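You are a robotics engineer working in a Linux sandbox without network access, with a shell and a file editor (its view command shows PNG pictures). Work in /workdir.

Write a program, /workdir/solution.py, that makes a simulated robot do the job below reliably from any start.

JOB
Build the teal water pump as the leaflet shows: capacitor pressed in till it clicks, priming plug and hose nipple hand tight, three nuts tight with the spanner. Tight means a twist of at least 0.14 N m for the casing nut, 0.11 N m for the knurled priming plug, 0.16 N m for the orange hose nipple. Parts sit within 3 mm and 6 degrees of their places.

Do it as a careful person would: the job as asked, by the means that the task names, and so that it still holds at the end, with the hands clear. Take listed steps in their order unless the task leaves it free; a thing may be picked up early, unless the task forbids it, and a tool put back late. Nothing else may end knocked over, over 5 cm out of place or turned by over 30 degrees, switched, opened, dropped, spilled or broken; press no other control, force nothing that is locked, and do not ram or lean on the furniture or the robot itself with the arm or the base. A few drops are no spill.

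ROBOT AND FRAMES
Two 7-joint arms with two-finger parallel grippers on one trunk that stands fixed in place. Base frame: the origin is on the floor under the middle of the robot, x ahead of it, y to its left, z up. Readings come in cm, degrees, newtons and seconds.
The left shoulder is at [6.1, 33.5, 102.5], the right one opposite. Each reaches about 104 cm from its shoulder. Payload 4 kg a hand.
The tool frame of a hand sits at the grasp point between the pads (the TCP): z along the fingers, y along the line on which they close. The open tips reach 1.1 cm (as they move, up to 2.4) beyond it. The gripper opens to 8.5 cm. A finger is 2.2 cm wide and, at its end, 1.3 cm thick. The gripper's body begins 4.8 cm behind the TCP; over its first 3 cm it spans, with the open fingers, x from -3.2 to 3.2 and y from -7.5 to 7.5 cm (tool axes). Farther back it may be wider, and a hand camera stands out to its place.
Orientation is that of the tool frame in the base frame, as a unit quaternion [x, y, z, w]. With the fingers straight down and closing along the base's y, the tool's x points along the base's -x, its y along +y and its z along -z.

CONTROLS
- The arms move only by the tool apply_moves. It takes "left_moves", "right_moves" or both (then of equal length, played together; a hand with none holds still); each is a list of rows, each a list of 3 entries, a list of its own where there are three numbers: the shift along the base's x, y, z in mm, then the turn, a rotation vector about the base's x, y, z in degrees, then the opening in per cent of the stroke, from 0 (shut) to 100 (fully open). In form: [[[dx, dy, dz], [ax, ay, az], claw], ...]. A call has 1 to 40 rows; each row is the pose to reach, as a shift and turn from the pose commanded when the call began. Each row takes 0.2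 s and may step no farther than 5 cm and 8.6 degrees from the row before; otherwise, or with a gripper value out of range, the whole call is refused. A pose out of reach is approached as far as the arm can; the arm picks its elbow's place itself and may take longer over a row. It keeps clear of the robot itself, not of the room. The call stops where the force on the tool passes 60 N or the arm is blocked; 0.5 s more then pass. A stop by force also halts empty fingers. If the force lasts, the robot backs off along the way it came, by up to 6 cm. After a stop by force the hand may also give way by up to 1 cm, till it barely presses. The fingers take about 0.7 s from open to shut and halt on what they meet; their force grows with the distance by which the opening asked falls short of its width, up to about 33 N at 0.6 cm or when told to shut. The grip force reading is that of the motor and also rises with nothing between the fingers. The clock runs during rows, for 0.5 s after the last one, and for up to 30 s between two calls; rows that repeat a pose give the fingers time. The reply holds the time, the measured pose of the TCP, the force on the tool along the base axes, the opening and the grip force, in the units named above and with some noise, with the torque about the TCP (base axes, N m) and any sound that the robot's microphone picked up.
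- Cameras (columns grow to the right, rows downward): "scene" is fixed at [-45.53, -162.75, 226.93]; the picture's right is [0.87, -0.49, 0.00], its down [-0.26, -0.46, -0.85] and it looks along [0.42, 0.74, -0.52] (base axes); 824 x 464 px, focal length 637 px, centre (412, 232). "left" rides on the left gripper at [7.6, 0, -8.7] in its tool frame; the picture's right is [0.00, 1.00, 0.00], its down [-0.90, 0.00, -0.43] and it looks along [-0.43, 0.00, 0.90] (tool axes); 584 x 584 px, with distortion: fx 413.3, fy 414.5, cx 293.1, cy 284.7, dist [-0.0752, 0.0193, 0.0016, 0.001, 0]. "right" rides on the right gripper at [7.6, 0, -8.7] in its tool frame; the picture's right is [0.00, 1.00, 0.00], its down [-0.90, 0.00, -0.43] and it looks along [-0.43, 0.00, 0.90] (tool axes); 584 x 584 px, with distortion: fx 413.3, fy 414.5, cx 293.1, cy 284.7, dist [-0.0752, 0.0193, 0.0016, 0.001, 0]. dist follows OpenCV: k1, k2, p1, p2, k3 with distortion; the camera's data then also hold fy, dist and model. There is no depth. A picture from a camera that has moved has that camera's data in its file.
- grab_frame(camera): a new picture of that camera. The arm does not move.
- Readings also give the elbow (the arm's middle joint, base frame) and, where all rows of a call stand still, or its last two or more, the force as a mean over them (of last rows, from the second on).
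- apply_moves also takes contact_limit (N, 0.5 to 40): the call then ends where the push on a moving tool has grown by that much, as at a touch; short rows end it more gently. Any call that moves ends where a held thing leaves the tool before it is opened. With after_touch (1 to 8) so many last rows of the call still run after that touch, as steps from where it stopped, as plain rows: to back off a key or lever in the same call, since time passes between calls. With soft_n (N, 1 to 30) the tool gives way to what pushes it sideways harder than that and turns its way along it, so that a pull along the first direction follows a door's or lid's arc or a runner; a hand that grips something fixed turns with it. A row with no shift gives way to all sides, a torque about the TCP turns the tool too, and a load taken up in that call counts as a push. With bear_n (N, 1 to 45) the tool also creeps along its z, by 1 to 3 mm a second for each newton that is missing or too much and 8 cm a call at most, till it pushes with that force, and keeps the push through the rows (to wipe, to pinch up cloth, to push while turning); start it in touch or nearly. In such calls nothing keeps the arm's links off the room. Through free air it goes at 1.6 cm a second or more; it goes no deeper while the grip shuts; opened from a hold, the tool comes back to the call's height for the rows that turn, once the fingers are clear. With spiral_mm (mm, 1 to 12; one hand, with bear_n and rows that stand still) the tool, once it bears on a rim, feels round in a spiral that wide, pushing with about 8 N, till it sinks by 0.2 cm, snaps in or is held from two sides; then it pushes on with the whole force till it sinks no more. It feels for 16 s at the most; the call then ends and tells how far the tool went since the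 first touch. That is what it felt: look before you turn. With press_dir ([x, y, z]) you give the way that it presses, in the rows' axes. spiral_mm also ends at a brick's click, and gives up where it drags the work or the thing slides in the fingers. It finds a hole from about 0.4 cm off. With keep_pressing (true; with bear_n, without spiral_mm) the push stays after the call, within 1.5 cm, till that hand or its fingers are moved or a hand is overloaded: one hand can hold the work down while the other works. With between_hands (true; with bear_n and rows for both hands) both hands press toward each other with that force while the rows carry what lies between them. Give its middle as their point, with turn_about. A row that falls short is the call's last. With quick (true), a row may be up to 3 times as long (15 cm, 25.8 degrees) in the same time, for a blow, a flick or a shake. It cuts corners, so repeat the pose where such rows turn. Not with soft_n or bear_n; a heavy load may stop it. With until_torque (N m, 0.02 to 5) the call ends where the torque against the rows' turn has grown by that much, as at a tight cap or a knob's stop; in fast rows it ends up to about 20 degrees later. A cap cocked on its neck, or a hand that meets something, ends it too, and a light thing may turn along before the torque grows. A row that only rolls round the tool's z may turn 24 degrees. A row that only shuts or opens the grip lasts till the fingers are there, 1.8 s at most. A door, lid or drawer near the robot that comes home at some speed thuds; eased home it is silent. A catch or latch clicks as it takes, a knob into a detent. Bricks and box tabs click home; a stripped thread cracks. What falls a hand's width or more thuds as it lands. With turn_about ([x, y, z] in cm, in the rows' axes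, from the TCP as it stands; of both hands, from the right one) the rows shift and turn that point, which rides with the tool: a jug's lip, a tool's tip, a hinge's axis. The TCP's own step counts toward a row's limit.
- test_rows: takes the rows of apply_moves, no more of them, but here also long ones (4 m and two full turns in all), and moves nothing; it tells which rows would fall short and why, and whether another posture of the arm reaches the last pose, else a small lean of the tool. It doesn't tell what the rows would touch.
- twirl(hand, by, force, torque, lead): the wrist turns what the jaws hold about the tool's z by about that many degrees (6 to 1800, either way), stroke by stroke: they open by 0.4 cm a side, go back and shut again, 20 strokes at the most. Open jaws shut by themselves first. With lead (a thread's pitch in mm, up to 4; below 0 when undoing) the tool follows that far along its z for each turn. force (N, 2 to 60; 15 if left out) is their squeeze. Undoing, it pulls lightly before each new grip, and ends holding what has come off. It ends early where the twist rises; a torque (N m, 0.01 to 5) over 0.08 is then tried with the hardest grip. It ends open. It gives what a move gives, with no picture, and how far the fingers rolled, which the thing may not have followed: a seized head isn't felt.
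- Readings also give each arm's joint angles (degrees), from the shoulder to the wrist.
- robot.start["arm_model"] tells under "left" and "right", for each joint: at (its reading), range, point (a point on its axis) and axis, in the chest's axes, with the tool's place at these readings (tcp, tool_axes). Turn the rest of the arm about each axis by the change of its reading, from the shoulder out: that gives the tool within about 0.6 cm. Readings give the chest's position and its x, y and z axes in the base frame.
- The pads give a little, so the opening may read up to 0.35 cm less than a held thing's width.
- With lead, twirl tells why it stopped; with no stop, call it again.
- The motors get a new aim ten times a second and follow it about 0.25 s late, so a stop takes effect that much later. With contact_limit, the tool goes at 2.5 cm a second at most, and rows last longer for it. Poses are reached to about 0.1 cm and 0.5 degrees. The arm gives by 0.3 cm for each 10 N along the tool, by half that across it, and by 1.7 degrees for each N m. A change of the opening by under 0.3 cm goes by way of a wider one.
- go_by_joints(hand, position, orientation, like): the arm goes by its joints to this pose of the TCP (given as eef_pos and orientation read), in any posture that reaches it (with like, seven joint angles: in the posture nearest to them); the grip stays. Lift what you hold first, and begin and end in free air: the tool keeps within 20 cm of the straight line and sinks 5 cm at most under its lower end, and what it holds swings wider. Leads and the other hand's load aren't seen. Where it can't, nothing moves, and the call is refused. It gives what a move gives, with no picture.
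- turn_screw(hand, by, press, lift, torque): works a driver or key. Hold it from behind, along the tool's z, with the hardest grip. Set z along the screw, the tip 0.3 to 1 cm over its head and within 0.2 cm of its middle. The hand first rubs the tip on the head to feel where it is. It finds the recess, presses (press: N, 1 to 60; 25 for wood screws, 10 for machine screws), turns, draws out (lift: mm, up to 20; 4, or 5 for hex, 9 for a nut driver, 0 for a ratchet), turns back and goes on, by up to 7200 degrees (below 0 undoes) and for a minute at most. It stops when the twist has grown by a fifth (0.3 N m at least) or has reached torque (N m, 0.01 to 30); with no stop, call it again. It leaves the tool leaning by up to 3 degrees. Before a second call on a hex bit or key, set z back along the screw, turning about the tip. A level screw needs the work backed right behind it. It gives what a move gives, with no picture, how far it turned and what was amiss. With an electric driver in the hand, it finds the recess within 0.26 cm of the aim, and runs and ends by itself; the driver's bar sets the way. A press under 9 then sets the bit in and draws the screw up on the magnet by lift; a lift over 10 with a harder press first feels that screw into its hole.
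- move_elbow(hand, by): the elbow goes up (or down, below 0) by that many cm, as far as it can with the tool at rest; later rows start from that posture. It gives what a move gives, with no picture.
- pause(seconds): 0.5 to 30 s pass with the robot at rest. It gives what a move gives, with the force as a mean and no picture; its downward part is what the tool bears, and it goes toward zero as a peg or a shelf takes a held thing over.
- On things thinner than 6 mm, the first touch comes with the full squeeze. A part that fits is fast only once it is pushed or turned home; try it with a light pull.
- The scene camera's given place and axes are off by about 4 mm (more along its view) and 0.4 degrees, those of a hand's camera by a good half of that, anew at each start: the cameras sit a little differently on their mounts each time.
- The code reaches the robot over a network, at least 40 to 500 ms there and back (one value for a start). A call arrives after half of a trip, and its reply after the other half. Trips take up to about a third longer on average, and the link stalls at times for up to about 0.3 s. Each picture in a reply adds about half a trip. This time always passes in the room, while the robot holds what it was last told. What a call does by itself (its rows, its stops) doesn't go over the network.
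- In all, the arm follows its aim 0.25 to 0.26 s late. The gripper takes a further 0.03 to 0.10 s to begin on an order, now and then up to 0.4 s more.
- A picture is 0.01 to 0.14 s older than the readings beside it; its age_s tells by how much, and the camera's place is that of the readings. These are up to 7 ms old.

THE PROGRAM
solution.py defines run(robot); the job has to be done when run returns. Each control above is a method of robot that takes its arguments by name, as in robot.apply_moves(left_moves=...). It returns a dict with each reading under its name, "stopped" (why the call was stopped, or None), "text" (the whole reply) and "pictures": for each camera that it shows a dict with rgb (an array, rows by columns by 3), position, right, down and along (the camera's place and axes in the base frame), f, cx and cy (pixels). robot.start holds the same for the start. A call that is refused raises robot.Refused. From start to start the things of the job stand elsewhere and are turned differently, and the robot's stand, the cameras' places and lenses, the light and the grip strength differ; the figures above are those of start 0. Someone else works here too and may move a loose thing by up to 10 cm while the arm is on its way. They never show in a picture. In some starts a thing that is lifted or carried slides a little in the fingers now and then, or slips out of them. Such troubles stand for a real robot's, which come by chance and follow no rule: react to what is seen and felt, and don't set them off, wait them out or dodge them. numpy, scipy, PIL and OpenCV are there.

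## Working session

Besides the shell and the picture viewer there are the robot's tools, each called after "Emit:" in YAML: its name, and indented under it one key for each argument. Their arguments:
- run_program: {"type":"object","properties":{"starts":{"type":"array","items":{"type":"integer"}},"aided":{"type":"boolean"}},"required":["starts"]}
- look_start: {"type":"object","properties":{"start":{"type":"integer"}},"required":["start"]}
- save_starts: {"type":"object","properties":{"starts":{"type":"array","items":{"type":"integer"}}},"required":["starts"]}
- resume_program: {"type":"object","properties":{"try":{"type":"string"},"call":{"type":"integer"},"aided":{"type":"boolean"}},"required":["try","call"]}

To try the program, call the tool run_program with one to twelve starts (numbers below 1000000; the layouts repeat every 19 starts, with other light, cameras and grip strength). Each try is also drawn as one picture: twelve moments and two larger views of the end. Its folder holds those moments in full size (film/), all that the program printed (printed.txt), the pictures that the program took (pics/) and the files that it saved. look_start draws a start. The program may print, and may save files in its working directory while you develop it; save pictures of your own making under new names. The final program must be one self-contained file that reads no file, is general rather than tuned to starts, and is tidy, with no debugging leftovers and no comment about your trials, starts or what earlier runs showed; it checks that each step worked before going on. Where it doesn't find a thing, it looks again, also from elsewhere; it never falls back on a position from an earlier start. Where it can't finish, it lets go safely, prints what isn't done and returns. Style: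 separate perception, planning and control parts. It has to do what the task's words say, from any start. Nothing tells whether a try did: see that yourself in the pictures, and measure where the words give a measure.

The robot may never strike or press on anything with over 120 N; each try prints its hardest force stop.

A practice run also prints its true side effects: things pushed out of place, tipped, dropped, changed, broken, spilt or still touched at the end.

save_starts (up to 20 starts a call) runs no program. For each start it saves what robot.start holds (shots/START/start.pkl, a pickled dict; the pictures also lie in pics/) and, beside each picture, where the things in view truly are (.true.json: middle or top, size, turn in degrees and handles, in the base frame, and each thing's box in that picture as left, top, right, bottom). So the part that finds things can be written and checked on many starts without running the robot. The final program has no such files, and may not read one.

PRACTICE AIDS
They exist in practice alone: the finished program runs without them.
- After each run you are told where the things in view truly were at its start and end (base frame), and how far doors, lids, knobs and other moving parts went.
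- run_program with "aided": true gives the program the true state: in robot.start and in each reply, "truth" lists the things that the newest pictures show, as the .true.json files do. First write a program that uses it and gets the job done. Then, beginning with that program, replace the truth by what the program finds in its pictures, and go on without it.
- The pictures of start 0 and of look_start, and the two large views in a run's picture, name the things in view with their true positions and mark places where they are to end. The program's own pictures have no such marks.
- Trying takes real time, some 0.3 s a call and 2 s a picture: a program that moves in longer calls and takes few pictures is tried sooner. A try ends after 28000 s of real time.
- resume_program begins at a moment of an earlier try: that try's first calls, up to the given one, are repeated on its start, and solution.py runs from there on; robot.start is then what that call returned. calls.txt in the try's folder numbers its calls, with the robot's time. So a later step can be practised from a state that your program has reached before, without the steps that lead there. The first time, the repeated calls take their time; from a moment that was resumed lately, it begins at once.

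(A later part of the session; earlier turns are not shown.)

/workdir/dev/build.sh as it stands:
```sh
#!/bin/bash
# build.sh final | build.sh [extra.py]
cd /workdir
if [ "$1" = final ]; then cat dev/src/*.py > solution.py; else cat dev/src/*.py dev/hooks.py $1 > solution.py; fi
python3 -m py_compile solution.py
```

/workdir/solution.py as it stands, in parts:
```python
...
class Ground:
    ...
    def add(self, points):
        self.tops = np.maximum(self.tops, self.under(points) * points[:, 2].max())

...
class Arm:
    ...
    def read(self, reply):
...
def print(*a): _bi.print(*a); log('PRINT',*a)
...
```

```bash
cd /workdir; cat /tmp/flips.py; for r in 030 031 032 033 034; do python3 /tmp/flips.py $r 2>/dev/null; done | cut -c1-260
```

```text
import re,glob,sys
for fn in sorted(glob.glob('/workdir/runs/0[23]*/log.txt')) if len(sys.argv)<2 else sorted(glob.glob(f'/workdir/runs/{sys.argv[1]}*/log.txt')):
    L=open(fn).read().split('\n')
    for i,l in enumerate(L):
        if 'TOPPLED' in l:
            j=max(k for k in range(i) if 'choose_spot' in L[k]); seg=L[j:i]
            def g(x,key): m=re.search(key+r'(\[[^]]*\]|[\d.]+)',x); return m[1] if m else ''
            gi=next(k for k,x in enumerate(seg) if ' c0 ' in x)
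            li=next((k for k,x in enumerate(seg) if "'contact_limit': 3" in x),None)
            if li is None: continue
            hk=next((x for x in seg if "'contact_limit': 8" in x),'')
            nx=next((x for x in L[i:] if 'study end shield' in x and float(x.split(' s')[-1])>0.5),'')
            print(fn.split('/')[-2],re.search(r'yaw.*set \d+',L[j-1])[0],'w',g(seg[gi],' w'),g(seg[gi+1],' w'),g(seg[li],' w'),'z',g(seg[li],'-> ').split(',')[-1],'touch' if 'stopped' in seg[li] else 'none','open',g(seg[li+1],'M'),'back',g(seg[li+2],' F'),'up',g(seg[li+3],' F'),'thud' if any('thud' in x for x in seg) else '','hook',g(hk,' F'),'=>',re.search(r'\([^)]*\) y\S+ l\S+',nx)[0] if nx else None)
032_start3 yaw -0 tilt 4 w4.2 set 86 w 4.21 4.21 4.21 z 80.33] touch open [-0.27,-0.22,0.51] back [-0.2,0.8,-0.1] up [0.8,0.8,0.5]  hook [-0.5,-1.1,1.4] => (61.48,20.03,77.04) y1.9 l174.5
032_start3 yaw 2 tilt 8 w3.5 set 79 w 3.47 3.47 3.47 z 78.99] touch open [0.19,-0.1,0.05] back [0.5,0.8,0.2] up [0.3,0.2,0.4]  hook [0.0,-0.4,0.5] => (68.93,44.39,74.05) y-56.8 l0.0
032_start3 yaw 63 tilt 4 w4.2 set 86 w 4.2 4.2 4.2 z 80.29] touch open [0.48,-0.09,0.24] back [-0.6,0.0,0.2] up [0.1,0.4,0.8]  hook [0.1,-0.3,-0.1] => (66.28,22.68,74.30) y15.0 l3.0
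032_start3 yaw 99 tilt 14 w3.5 set 79 w 3.44 3.44 3.44 z 80.79] touch open [0.12,0.28,-2.16] back [0.6,0.3,-2.3] up [0.0,0.0,-3.1] thud hook [0.4,0.5,-1.0] => (82.78,48.13,76.67) y-59.3 l179.8
032_start3 yaw 171 tilt 14 w3.5 set 79 w 3.46 3.46 3.46 z 79.01] touch open [0.16,-0.08,-0.26] back [0.2,-1.0,2.0] up [-0.7,-0.5,-0.6]  hook [0.4,0.0,-0.3] => (71.70,44.61,74.05) y50.2 l0.0
032_start7 yaw 3 tilt 4 w4.2 set 86 w 4.2 4.2 4.2 z 79.69] touch open [0.07,-0.08,0.8] back [0.3,-0.4,-0.2] up [0.8,0.2,-0.4]  hook [0.3,-1.1,0.6] => (69.93,53.30,76.68) y-47.9 l179.8
032_start7 yaw -48 tilt 14 w3.5 set 79 w 3.45 3.13 3.13 z 78.55] touch open [0.29,-0.05,-0.02] back [0.7,-0.7,1.2] up [-0.1,-0.1,0.2]  hook [-0.5,-0.1,-0.1] => (78.33,41.77,76.65) y-19.2 l179.9
032_start7 yaw 101 tilt 14 w3.5 set 79 w 3.45 3.45 3.45 z 80.16] touch open [-0.18,0.35,-3.05] back [0.0,0.7,-3.2] up [0.3,-0.3,-4.0] thud hook [0.3,-0.1,-0.6] => (81.67,45.31,76.66) y-29.1 l179.9
032_start7 yaw -149 tilt 20 w3.5 set 73 w 3.23 3.11 3.11 z 78.44] none open [-0.01,0.0,-0.2] back [-0.8,0.4,-0.1] up [0.1,-0.8,0.0]  hook [-0.1,-0.1,-0.3] => (83.19,46.00,76.66) y-4.5 l179.7
032_start7 yaw -134 tilt 14 w3.5 set 79 w 3.42 3.42 3.42 z 79.0] touch open [-0.16,0.0,0.13] back [-0.3,0.0,1.3] up [-0.2,0.7,-0.4]  hook [-0.2,0.0,-0.1] => (71.81,45.23,74.07) y58.9 l0.0
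033_start41 yaw 93 tilt 19 w3.5 set 79 w 3.46 3.46 3.46 z 80.02] touch open [0.06,-0.1,-3.02] back [1.0,-0.4,-2.6] up [-0.2,0.1,-3.8]  hook [-0.5,0.3,-0.1] => (81.57,43.45,76.64) y13.8 l179.9
033_start41 yaw 134 tilt 14 w3.5 set 79 w 3.47 3.47 3.47 z 79.04] touch open [0.01,0.0,0.09] back [-0.2,-0.5,0.5] up [-0.3,-0.9,0.2]  hook [-0.2,0.2,0.3] => (71.77,42.66,74.03) y-56.1 l0.0
034_start105 yaw 28 tilt 20 w3.5 set 79 w 3.44 3.44 3.4 z 79.9] touch open [0.05,0.2,-3.09] back [-0.4,-0.8,-4.0] up [-0.8,1.0,-3.6] thud hook [0.5,0.4,-0.1] => (80.84,46.31,76.66) y-2.9 l179.9
034_start105 yaw -117 tilt 28 w3.5 set 79 w 3.48 3.48 3.44 z 79.67] touch open [0.03,0.31,-1.41] back [0.2,1.3,-3.3] up [-0.2,0.6,-3.4] thud hook [0.0,1.4,0.0] => (78.09,49.59,76.66) y-20.2 l179.7
034_start105 yaw -140 tilt 14 w3.5 set 79 w 3.45 3.45 3.45 z 80.13] touch open [0.14,0.18,-2.89] back [-0.9,0.2,-2.2] up [1.0,0.1,-3.4]  hook [-0.3,0.1,0.4] => (79.27,45.53,76.69) y59.6 l179.9
034_start105 yaw 180 tilt 14 w3.5 set 79 w 3.42 3.42 3.42 z 79.02] touch open [0.25,-0.06,-0.05] back [-0.7,0.1,-0.3] up [0.1,0.5,0.2]  hook [0.3,-0.4,0.5] => (71.92,52.26,74.06) y56.5 l0.0
034_start110 yaw 92 tilt 14 w3.5 set 79 w 3.47 3.01 3.01 z 78.33] none open [-0.1,-0.15,-0.48] back [1.3,-0.7,-0.6] up [-0.2,0.5,0.5]  hook [0.6,-0.4,0.1] => (62.46,7.16,76.92) y6.7 l171.9
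034_start110 yaw 6 tilt 6 w3.5 set 79 w 3.49 3.49 3.49 z 79.36] touch open [0.08,-0.13,0.3] back [1.0,-0.3,0.8] up [0.3,0.2,0.4]  hook [0.0,-0.8,0.4] => (61.79,7.66,77.13) y10.6 l163.3
034_start110 yaw 12 tilt 5 w3.5 set 79 w 3.47 3.47 3.47 z 79.36] touch open [0.08,-0.27,0.62] back [-0.1,-0.8,-2.2] up [0.9,0.5,-2.9] thud hook [0.4,-0.5,0.5] => (62.61,7.57,76.94) y36.1 l171.8
034_start110 yaw 35 tilt 9 w3.5 set 79 w 3.48 3.48 3.48 z 79.37] touch open [0.06,0.05,-0.21] back [-0.2,0.6,-2.7] up [1.3,0.0,-2.8] thud hook [0.1,0.5,-0.2] => (62.62,1.86,77.07) y-1.4 l166.0
034_start110 yaw -1 tilt 0 w3.5 set 79 w 3.49 3.49 3.49 z 79.38] touch open [0.37,0.04,-0.38] back [0.7,-0.7,-1.5] up [0.4,-0.5,-4.9] thud hook [0.1,0.0,-1.1] => (66.02,2.44,76.67) y-21.0 l180.0
034_start110 yaw 99 tilt 14 w3.5 set 79 w 3.48 3.48 3.01 z 78.28] none open [-0.38,-0.02,-1.44] back [-0.2,-0.4,-1.9] up [-0.7,-0.2,-2.8]  hook [-0.1,0.2,0.3] => (67.55,3.14,76.66) y37.0 l179.9
034_start110 yaw 37 tilt 14 w3.5 set 79 w 3.48 3.48 3.44 z 79.41] touch open [0.3,0.04,-0.75] back [0.4,-0.4,-3.4] up [-0.7,-0.6,-2.8]  hook [0.1,-0.3,1.0] => (66.72,-1.27,76.69) y-20.0 l179.9
034_start110 yaw 100 tilt 14 w3.5 set 79 w 3.5 3.5 3.02 z 78.29] none open [0.01,0.01,-0.55] back [-0.6,0.0,0.4] up [0.2,0.2,0.1]  hook [0.0,0.0,-1.0] => None
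```

```bash
cd /workdir; dev/build.sh final; wc -l solution.py; timeout 400 python3 dev/mock.py 1 2>&1 | tail -15; python3 -m pyflakes solution.py 2>&1 | head
```

```text
2600 solution.py
start 1 15: The pump is built.
   calls 765 rows 3934 elbow 38.3 wrist (np.float64(55.3), 'fitting the casing') stretch (72.3, 'turning the nuts finger tight') [24.0, 24.0, 24.0, 3.0, 3.0] cpu 34
python3.13: No module named pyflakes
```

```bash
cd /workdir; sed -n 506,1000p dev/src/60_job.py
```

```text
    # ---------------------------------------------------------------- moving the pump

    def tow(self, station):
        """Brings the pump to where the hand can work on it from straight above."""
        self.station, kinematics = station, self.arm.kinematics
        for _ in range(5):
            was = self.pump
            ready = workable(kinematics, was) if self.look is CLOSED else stands_at(was, station, self.slack)
            if ready or any(thing.in_the_way for thing in self.things):
                return
            if self.carried:
                self.put_back()
            self.haul(station)
            self.slack = 0.5 * (gap(self.pump, was) < 0.35)
        raise Failed("the pump doesn't follow to its working place")

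    def haul(self, goal):
        """Draws the pump by its cup toward a goal, as far as one grip goes."""
        arm = self.arm
        if self.look is CLOSED:
            self.find_pump()
        route = tow_path(self.pump, goal)
        heading = (yaw_of(self.pump) + yaw_of(route[-1])) / 2
        ahead = [cup_hand(pump, heading) for pump in (self.pump, *route[::4], route[-1])]
        arm.travel(arm.kinematics.within_reach(ahead[0] @ frame((0, 0, -7))), self.clear(), ahead)
        arm.grip(CUP_GRIP.width + CUP_GRIP.spare)
        if self.look is not CLOSED:
            self.sight_pump(arm.look())
        route = tow_path(self.pump, goal)
        if arm.move(cup_hand(self.pump, heading), pace=0.5, contact_limit=10):
            raise Failed("the fingers met something at the cup")
        if abs(arm.grip(0.0) - CUP_GRIP.width) < 0.4:
            arm.follow([(cup_hand(pump, heading), 0.0) for pump in route + route[-1:] * 2])
            self.pump = route[-1]
        arm.grip(CUP_GRIP.width + CUP_GRIP.spare)
        self.find_pump()

    # ---------------------------------------------------------------- stacking

    def bring(self, seat, key):
        """Carries a part over its seat; gives its pose there for a height of its foot.

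        key: its turn in the housing, if that matters.
        """
        arm, part = self.arm, seat.part
        yaw = yaw_of(arm.pose @ self.carried.held)
        if seat.period:
            in_fingers = yaw - yaw_of(arm.pose)
            yaw = in_fingers + wrap(yaw_of(self.pump) + key - in_fingers, seat.period)
        else:
            yaw = np.clip(yaw, -20, 20)
        yaw -= yaw_of(self.pump)

        def above(height):
            return self.pump @ upright([*seat.foot[:2], height], yaw)

        passing = self.height + 0.8
        ahead = [self.holding(above(passing)), self.holding(above(seat.foot[2]))]
        if self.look is CLOSED:
            self.find_pump()
            arm.travel(self.holding(above(seat.entry + 2.5)), self.clear(self.hang()), ahead[1:])
        else:
            arm.travel(standoff(ahead[0], 5.0 + part.radius), self.clear(self.hang()), ahead)
            view = arm.look()
            self.sight_pump(view)
            self.check_hold(view)
            arm.move(self.holding(above(passing)))
        view = arm.look()
        self.check_hold(view)
        if part is NUT:
            self.sight_stud(view, above(STUD_TOP))
        return above

    def set_on(self, seat, key=0.0):
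        """Brings the carried part to the pump and lowers it into its seat."""
        arm, above = self.arm, self.bring(seat, key)
        depth = seat.reach or seat.foot[2]
        arm.move(self.holding(above(seat.entry + 1.0)), pace=1.5)
        arm.settle(self.holding(above(seat.entry + 0.25)), 0.045, 4)
        arm.heard = ""
        if depth > seat.entry:
            return
        if self.foot_height() > depth + 1.2:
            arm.lower(self.foot_height() - depth - 0.7, 6, 0.2)
        for force in (5, 10) if seat.reach else (5, 10, 0):
            if force:
                arm.lower(self.foot_height() - depth + 0.6, force, 0.08)
            else:
                arm.feel(8)
            if self.foot_height() < depth + seat.slack:
                return
        arm.move(self.holding(above(max(seat.entry + 1.0, self.foot_height()))), pace=0.8)
        raise Failed("it stops short of its seat")

    def seen_in(self, seat):
        """Looks whether a part sits in its place."""
        view = self.overview(seat.look) if seat.look else self.overview()
        part, expected = seat.part, self.pump @ frame(seat.foot)
        if part.period:
            expected = best_yaw([view], part.outline, expected, min(part.period, 60))
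        pose, score = refine([view], part.outline, expected, (0.3, 0.3, 0.5, 2, 2, 3 * bool(part.period)), 0.005)
        proud = pose[2, 3] - expected[2, 3]
        return (score > part.sure and colour_share([view], part, pose) > 0.35 and lean_of(pose) < 5
                and gap(pose, expected) < seat.aside + 0.4 * max(proud, 0) and -0.65 < proud < seat.proud)

    def lost_at_pump(self, thing):
        return thing.pose is None and not self.carried and thing.near is not None and gap(thing.near, self.pump) < 10

    def landed_in(self, seat):
        """Looks, from above and then from all sides, whether a part that was lost at the pump is in its place."""
        thing = self.thing(seat.part)
        if not self.lost_at_pump(thing):
            return False
        with contextlib.suppress(Failed):
            if self.seen_in(seat):
                return True
        self.recover(thing)
        expected = self.pump @ frame(seat.foot)
        proud = thing.pose[2, 3] - expected[2, 3]
        return gap(thing.pose, expected) < seat.aside and -0.5 < proud < 0.6 * seat.proud and lean_of(thing.pose) < 4

    def fitted(self, seat):
        self.things.remove(self.thing(seat.part))
        self.headroom = 0.0
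        self.height = max(self.height, seat.foot[2] + seat.part.height)
        self.look = seat.look or self.look

    def shaft_yaw(self):
        """The turn of the shaft's flat in the housing, seen against the black seal."""
        views = []
        for side in (3.2, -3.2):
            self.arm.travel(view_pose(place(self.pump, [0, side, SHAFT_TOP]), 14.5), self.bench + SHAFT_TOP + 2.5)
            views.append(self.arm.look())
        return wrap(shaft_flat(views, self.pump @ frame(ROTOR_SEAT.foot)) - yaw_of(self.pump))

    def stack(self, seat, station):
        """Puts one part of the stack into its place."""
        arm, part = self.arm, seat.part
        thing = self.thing(part)
        if self.landed_in(seat):
            if part is CAPACITOR:
                self.press_again(seat)
            return self.fitted(seat)
        self.tow(station)
        if not self.carried:
            self.key = self.shaft_yaw() if part is IMPELLER else 0.0
            self.fetch(thing, seat.grip, self.pump @ upright(seat.foot, self.key), seat.period)
        self.set_on(seat, self.key)
        if part is CAPACITOR:
            self.press_home()
        if 3 < abs(self.key) < 40:
            play = np.copysign(5.0, self.key)
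            arm.orbit(self.pump[:3, 3], -self.key - play)
            arm.orbit(self.pump[:3, 3], play)
        self.part_with()
        self.release()
        self.height = max(self.height, seat.foot[2] + part.height)
        self.withdraw()
        if not self.seen_in(seat):
            raise Failed("it is not seen in its place")
        return self.fitted(seat)

    def find_flat(self, thing):
        """Looks straight down the impeller's bore for its flat."""
        self.arm.travel(view_pose(thing.pose[:3, 3] + UP * 1.5, 15.5), self.clear())
        self.arm.grip(STROKE)
        view = self.spot(thing)
        thing.pose = with_flat_found(view, thing.pose)

    def press_home(self):
        """Presses the capacitor on until its catch is heard."""
        for force in (9, 13, 0):
            if "snap" in self.arm.heard or "click" in self.arm.heard:
                return
            if force:
                self.arm.lower(0.8, force, 0.05)
        raise Failed("no click was heard")

    def press_again(self, seat):
        """Presses the shut fingers on a capacitor that stands in its cup, unless it is felt to be home."""
        arm = self.arm
        top = pinch(place(self.pump, seat.foot + UP * CAPACITOR.height), 0.0, 0.0, 10.0, -0.2)
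        arm.grip(0.0)
        arm.travel(raised(top, 2.5), self.clear(), [top])
        arm.heard = ""
        arm.lower(3.0, 5)
        if arm.pose[2, 3] > top[2, 3] + 0.2:
            self.press_home()
        self.withdraw()

    # ---------------------------------------------------------------- nuts

    def stud(self, angle, height=0.0):
        return place(self.pump, polar(STUD_CIRCLE, angle, height))

    def sight_stud(self, view, expected):
        """Corrects the pump's place by the end of one stud."""
        pose, score = refine([view], STUD_END, expected, (0.2, 0.2, 0, 0, 0, 0), 0.02)
        if score > 0.4:
            self.pump = shifted(self.pump, (pose - expected)[:3, 3])

    def nut_shows(self, angle):
        """Looks whether there is a nut on a stud."""
        view = self.overview()
        stud = frame(self.stud(angle, 14.0))
        found = detect([view], NUT, stud[2, 3], around(stud, 0.6), count=2, rise=0.4)
        return bool(found) and found[0][1] > NUT.sure

    def fit_nut(self, angle):
        """Sets a nut on a stud and runs it down with the fingers to just over the casing."""
        arm, thing = self.arm, self.thing(NUT)
        self.tow(SCREWING_PLACE)
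        if self.lost_at_pump(thing) and self.nut_shows(angle):
            turn_so_far = self.threads[angle].turn if angle in self.threads else 0.0
            self.threads[angle] = Thread(self.stud(angle), yaw_of(self.pump) + angle, turn_so_far)
        else:
            if not self.carried:
                self.fetch(thing, NUT_GRIP)
            self.set_on(NUT_SEATS[angle], angle + yaw_of(arm.pose @ thing.held) - yaw_of(arm.pose))
            self.threads[angle] = Thread(np.r_[(arm.pose @ thing.held)[:2, 3], self.bench], yaw_of(self.pump) + angle)
            self.part_with()
        self.headroom = 0.0
        self.turn_nut(self.threads[angle], NUT_RUN)
        self.things.remove(thing)

    def snug_nuts(self):
        """Turns the nuts down in turn, a little at a time, so that the casing doesn't tip."""
        self.overview()
        for angle, thread in self.threads.items():
            if gap(frame(thread.axis), frame(self.stud(angle))) > 0.2:
                thread.axis, thread.outward = self.stud(angle), yaw_of(self.pump) + angle
        for more, thread in itertools.product(NUT_ROUNDS, self.threads.values()):
            if not thread.firm and thread.turn < NUT_RUN + more:
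                self.turn_nut(thread, NUT_RUN + more)
        if not all(thread.firm for thread in self.threads.values()):
            for thread in self.threads.values():
                thread.turn -= NUT_ROUNDS[-1] * (not thread.firm)
            raise Failed("a nut doesn't take the thread")

    def reach_round(self, start, opening, ahead=()):
        """Brings the open fingers round a part that is on its thread."""
        arm = self.arm
        arm.grip(opening)
        if np.linalg.norm((start - arm.pose)[:3, 3]) > 2.0:
            arm.travel(raised(start, 2.0), self.clear(), [start, *ahead])
        if arm.move(start, pace=0.3, contact_limit=6) and np.linalg.norm((start - arm.pose)[:3, 3]) > 0.3:
            raise Failed("the fingers met something beside it")

    def turn_nut(self, thread, goal):
        """Turns a nut with the fingers until it is firm or has gone so far in all; near its seat it feels its way."""
        arm, start, axis = self.arm, thread.hand(), thread.axis
        self.reach_round(thread.hand(thread.phase), NUT_LOOSE, [start, thread.hand(NUT_STROKE)])
        arm.move(thread.hand(thread.phase))
        arm.grip(NUT_SHUT)
        twists = [0.0]
        while thread.turn < goal and not thread.firm:
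            if arm.pose[2, 3] > start[2, 3] + 0.14:
                arm.grip(NUT_LOOSE)
                arm.settle(raised(thread.hand(thread.phase), -0.03), 0.05, 2)
                arm.grip(NUT_SHUT)
            if abs(arm.width - 1.35) > 0.3:
                raise Failed("it is not between the fingers")
            if thread.turn < NUT_RUN - 7 * NUT_STROKE:
                strokes = 1 if thread.phase else 4
                if arm.follow((nut_stroke(start, axis, thread.phase) + nut_regrip(start, axis)) * strokes, quick=True):
                    raise Failed("the fingers met something beside the nut")
                thread.turn += strokes * NUT_STROKE - thread.phase
                continue
            near = NUT_RUN <= thread.turn < NUT_RUN + NUT_ROUNDS[-2] or twists[-1] > 0.05
            end = min(thread.phase + (5.0 if near else 30.0), thread.phase + goal - thread.turn, NUT_STROKE)
            stroke = nut_stroke(start, axis, thread.phase, end, 1 + int((end - thread.phase) / 7.6))
            arm.follow(stroke + stroke[-1:] * 2)
            thread.turn += end - thread.phase
            twists.append(arm.twist(axis))
            thread.firm = min(twists[-2:]) > 0.05 and sum(twists[-2:]) > NUT_FIRM * 2
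            if end == NUT_STROKE and thread.turn < goal and not thread.firm:
                arm.follow(nut_regrip(start, axis), quick=True)
        arm.grip(NUT_LOOSE)
        self.withdraw()

    def aim_ring(self, angle, first):
        """Brings the spanner's ring square over a nut, as early in the sweep as the nut's corners allow."""
        arm, thing = self.arm, self.carried
        for count in range(7):
            view = arm.look()
            if count == 0:
                self.check_hold(view)
                if self.spanner_askew():
                    raise Failed("the spanner has shifted in the fingers")
            sight = sight_ring(view, arm.pose @ thing.held, self.stud(angle, STUD_TOP))
            if sight is None:
                self.find_pump()
                raise Failed("the stud doesn't show through the ring")
            spanner, stud, corner = sight
            thing.held = inverse(view.tool) @ spanner
            self.pump = shifted(self.pump, stud - self.stud(angle, STUD_TOP))
            limit = first + np.copysign(1.5, wrap(yaw_of(spanner) - first + 30))
            askew = wrap(limit - (limit - corner) % 60 - yaw_of(spanner))
            miss = (stud - spanner[:3, 3]) * [1, 1, 0]
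            if np.linalg.norm(miss) < 0.04 + 0.015 * count and abs(askew) < 1.5 + 0.3 * count:
                return
            arm.orbit(spanner[:3, 3], askew)
            arm.step(0.8 * miss, hold=3)

    def spanner_askew(self):
        return abs(self.carried.held[2, 0]) > 0.06

    def ring_on(self, angle, first):
        """Lowers the spanner's ring round a nut; where it lands on top, it feels for the way on."""
        arm = self.arm
        for _ in range(3):
            self.aim_ring(angle, first)
            free, self.ringed = arm.force[2], self.stud(angle)
            arm.step(-UP * (self.foot_height() - 14.4), pace=0.2, hold=3)
            for radius in (0.14, 0.22, 0.0):
                if self.sink_ring(free):
                    return
                if radius:
                    arm.follow(wiggle(raised(arm.aim, 0.02), self.stud(angle), radius), contact_limit=3)
                    arm.wait()
            self.ring_off()
        raise Failed("the ring doesn't go on")

    def sink_ring(self, free):
        """Lowers the ring until it bears on something; tells whether it is round the nut by then."""
        arm = self.arm
        for _ in range(14):
            aside = arm.sidestep()
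            if self.foot_height() < NUT_FOOT + 0.2 or (arm.force[2] - free > 1.3 and not aside.any()):
                break
            arm.step(aside - UP * 0.13 * (arm.force[2] - free < 1.3), hold=3)
        return self.foot_height() < NUT_FOOT + 0.4

    def ring_off(self):
        """Lifts the ring off its nut with a light pull, and rocks it loose where it binds."""
        arm, centre = self.arm, self.ringed
        for count, force in enumerate((2.5, 2.5, 3.0, 3.5, 4.0, 5.0, 6.0, 7.0)):
            arm.relax(centre)
            rise = STUD_TOP + 0.3 - self.foot_height()
            if not arm.follow(rocking(arm.aim, centre, rise, 1.5 * bool(count)), contact_limit=force):
                self.ringed = None
                return
            arm.step(-UP * 0.1, hold=3)
        raise Failed("the ring sticks on the nut")

    def pull(self, centre, last):
        """Turns the spanner in small steps; tells whether the nut holds the twist."""
        arm, twist = self.arm, 0.0
        while twist < NUT_TWIST and wrap(yaw_of(arm.aim @ self.carried.held) - last) > 0:
            step = 3.0 if twist < 0.09 else 1.5
            arm.orbit(centre, -step, hold=3)
            self.spanner_turn += step
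            twist = arm.twist(centre)
            if twist > NUT_TWIST:
                arm.wait()
                twist = (twist + arm.twist(centre)) / 2
        arm.orbit(centre, 0.8 + 8 * max(twist, 0.0), hold=3)
        return twist >= NUT_TWIST

    def tighten(self, angle):
        """Turns a nut with the spanner until it is tight, and notes how far it turned."""
        arm, thing = self.arm, self.thing(SPANNER)
        self.tow(SCREWING_PLACE)
        if self.carried and self.spanner_askew():
            self.put_back()
        if not self.carried:
            self.fetch(thing, SPANNER_GRIP)
        first, last = spanner_sweep(arm.kinematics, self.pump, angle)
        hovers = [self.holding(upright(self.stud(angle, STUD_TOP + 0.3), a)) for a in (first - 30, first, last)]
        arm.travel(hovers[0], self.clear(), hovers[1:])
        for _ in range(10):
            self.ring_on(angle, first)
            tight = self.pull(self.stud(angle), last)
            self.ring_off()
            if tight:
                self.withdraw()
                self.spanner_turns.append(self.spanner_turn)
                self.spanner_turn = 0.0
                return
        raise Failed("it doesn't get tight")

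    def go_over_nuts(self):
        """Goes on round the nuts until the other two have stayed tight since the last one was drawn down."""
        turns = self.spanner_turns
        while len(turns) < 5 or (max(turns[-2:]) > SPANNER_PLAY and len(turns) < 12):
            self.tighten(STUD_ANGLES[len(turns) % 3])

    def stow_spanner(self):
        if not self.carried and self.thing(SPANNER).pose is None:
            self.fetch(self.thing(SPANNER), SPANNER_GRIP)
        if self.carried:
            self.put_back()

    # ---------------------------------------------------------------- fittings

    def start_thread(self, seat):
        """Sets a fitting into its port, gives it its first turn and tries it with a light pull; gives its foot."""
        arm = self.arm
        self.set_on(seat)
        foot = (arm.pose @ self.carried.held)[:3, 3]
        sink = 0.06 + FITTING_LEAD * FIRST_TURN / 360
        arm.follow([(raised(turned(arm.aim, -FIRST_TURN * share, foot), -sink * share), 0.0)
                    for share in np.linspace(0, 1, 23)[1:]])
        for _ in range(6):
            arm.step(UP * 0.1, hold=3)
            if arm.force[2] < -2.5:
                arm.step(-UP * 0.1)
                self.part_with()
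                self.threaded = True
                arm.grip(seat.grip.width + 1.0)
                arm.orbit(foot, FIRST_TURN)
                return foot
        raise Failed("it doesn't take the thread")

    def screw_in(self, seat):
        """Sets a fitting into its port and turns it hand tight."""
        arm, thing = self.arm, self.thing(seat.part)
        self.tow(SCREWING_PLACE)
        if self.threaded:
            self.overview()
            foot = place(self.pump, seat.foot + UP * 0.25)
        else:
            if not self.carried:
                self.fetch(thing, seat.grip)
            foot = self.start_thread(seat)
        self.height = max(self.height, seat.entry + seat.part.height)
        self.reach_round(seat.grip.pose(foot, 0.0), seat.grip.width + 1.0)
        stops = 0
        for _ in range(5):
            arm.call("twirl", hand="left", by=1440, force=15, torque=seat.twist, lead=10 * FITTING_LEAD)
            arm.opening = arm.width
            if arm.width < seat.grip.width / 2:
                self.threaded = False
                raise Failed("it has come out of its port")
            stops = stops + 1 if "rose to the torque" in arm.reply["text"] else 0
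            if stops == 2:
                break
        else:
            raise Failed("it doesn't get tight")
        self.withdraw()
        if not self.seen_in(seat):
            raise Failed("it is not seen in its place")
        self.threaded = False
        self.fitted(seat)

    # ---------------------------------------------------------------- the whole

    def steps(self):
        yield "finding the parts", self.survey
        for seat in STACK_SEATS:
            yield f"fitting the {seat.part.name}", self.stack, seat, STACKING_PLACE
        yield "fitting the casing", self.stack, CASING_SEAT, SCREWING_PLACE
        for number, angle in enumerate(STUD_ANGLES, 1):
            yield f"running down nut {number}", self.fit_nut, angle
        yield "turning the nuts finger tight", self.snug_nuts
        for number, angle in enumerate(STUD_ANGLES, 1):
            yield f"tightening nut {number}", self.tighten, angle
        yield "going over the nuts again", self.go_over_nuts
        yield "putting the spanner back", self.stow_spanner
        for seat in (PLUG_SEAT, NIPPLE_SEAT):
            yield f"screwing in the {seat.part.name}", self.screw_in, seat

    def park(self):
        """Sets down what is still held and takes the hand well clear."""
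        self.withdraw()
        if self.carried:
            self.put_back()
        self.arm.travel(frame(PARKING_PLACE + UP * self.bench, hand_axes(0)), self.clear())


def run(robot):
    job = Job(robot)
    steps = list(job.steps())
    try:
        while steps:
            job.attempt(*steps[0])
            del steps[0]
        print("The pump is built.")
    except Exception as trouble:
        print(f"Stopped ({trouble}). Not done: " + "; ".join(label for label, *_ in steps))
    try:
        job.attempt("taking the hand away", job.park, tries=3)
    except GaveUp:
        print("The hand could not be taken away.")
```

```bash
cd /workdir; cp solution.py dev/final_v10.py; rm -rf dev/src_v10; cp -r dev/src dev/src_v10; python3 - <<'E'
import ast,builtins,symtable,re
s=open('solution.py').read()
t=symtable.symtable(s,'s','exec')
top={x.get_name() for x in t.get_symbols() if x.is_assigned() or x.is_imported() or x.is_namespace()}
used=set()
def walk(t):
    for x in t.get_symbols():
        if x.is_referenced() and (x.is_global() or t.get_type()=='module'):
            used.add(x.get_name())
            if x.get_name() not in top and not hasattr(builtins,x.get_name()): print('undefined',x.get_name(),t.get_name())
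    for c in t.get_children(): walk(c)
walk(t)
print('unused',sorted(n for n in top if len(re.findall(r'\b'+n+r'\b',s))<2))
defs=set(re.findall(r'    def (\w+)',s)); print('unused methods',[d for d in defs if len(re.findall(r'\b'+d+r'\b',s))<2])
print('long',[i for i,l in enumerate(s.split('\n'),1) if len(l)>125])
E
grep -nE "DEV|open\(|truth|pickle|imwrite|log\(|trial|start [0-9]" solution.py | head; sed -n 1,30p solution.py
```

```text
unused ['run']
unused methods ['__add__']
long []
240:    curve = path([polar(r, 6.3 + 57 * np.log(r / 2), 0.98) for r in np.linspace(1.3, 2.75, 4)])
415:        view.layers, view.fields = np.dstack([0.3 * g, 150 * np.log(r / g), 150 * np.log(g / b)]), {}
"""Builds the teal water pump of the leaflet with the left arm.

Lengths are in cm and angles in degrees.  A pose is a 4 x 4 matrix in the base frame.
"""
import contextlib
import copy
import itertools
from dataclasses import dataclass, field, replace

import cv2
import numpy as np
from scipy.ndimage import maximum_filter
from scipy.optimize import least_squares
from scipy.spatial.transform import Rotation

UP = np.array([0.0, 0.0, 1.0])


class Failed(Exception):
    """A step of the job did not work."""


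class GaveUp(Exception):
    """There is no use in trying a step any longer."""


class Dropped(Failed):
    """The held thing has left the fingers."""
```

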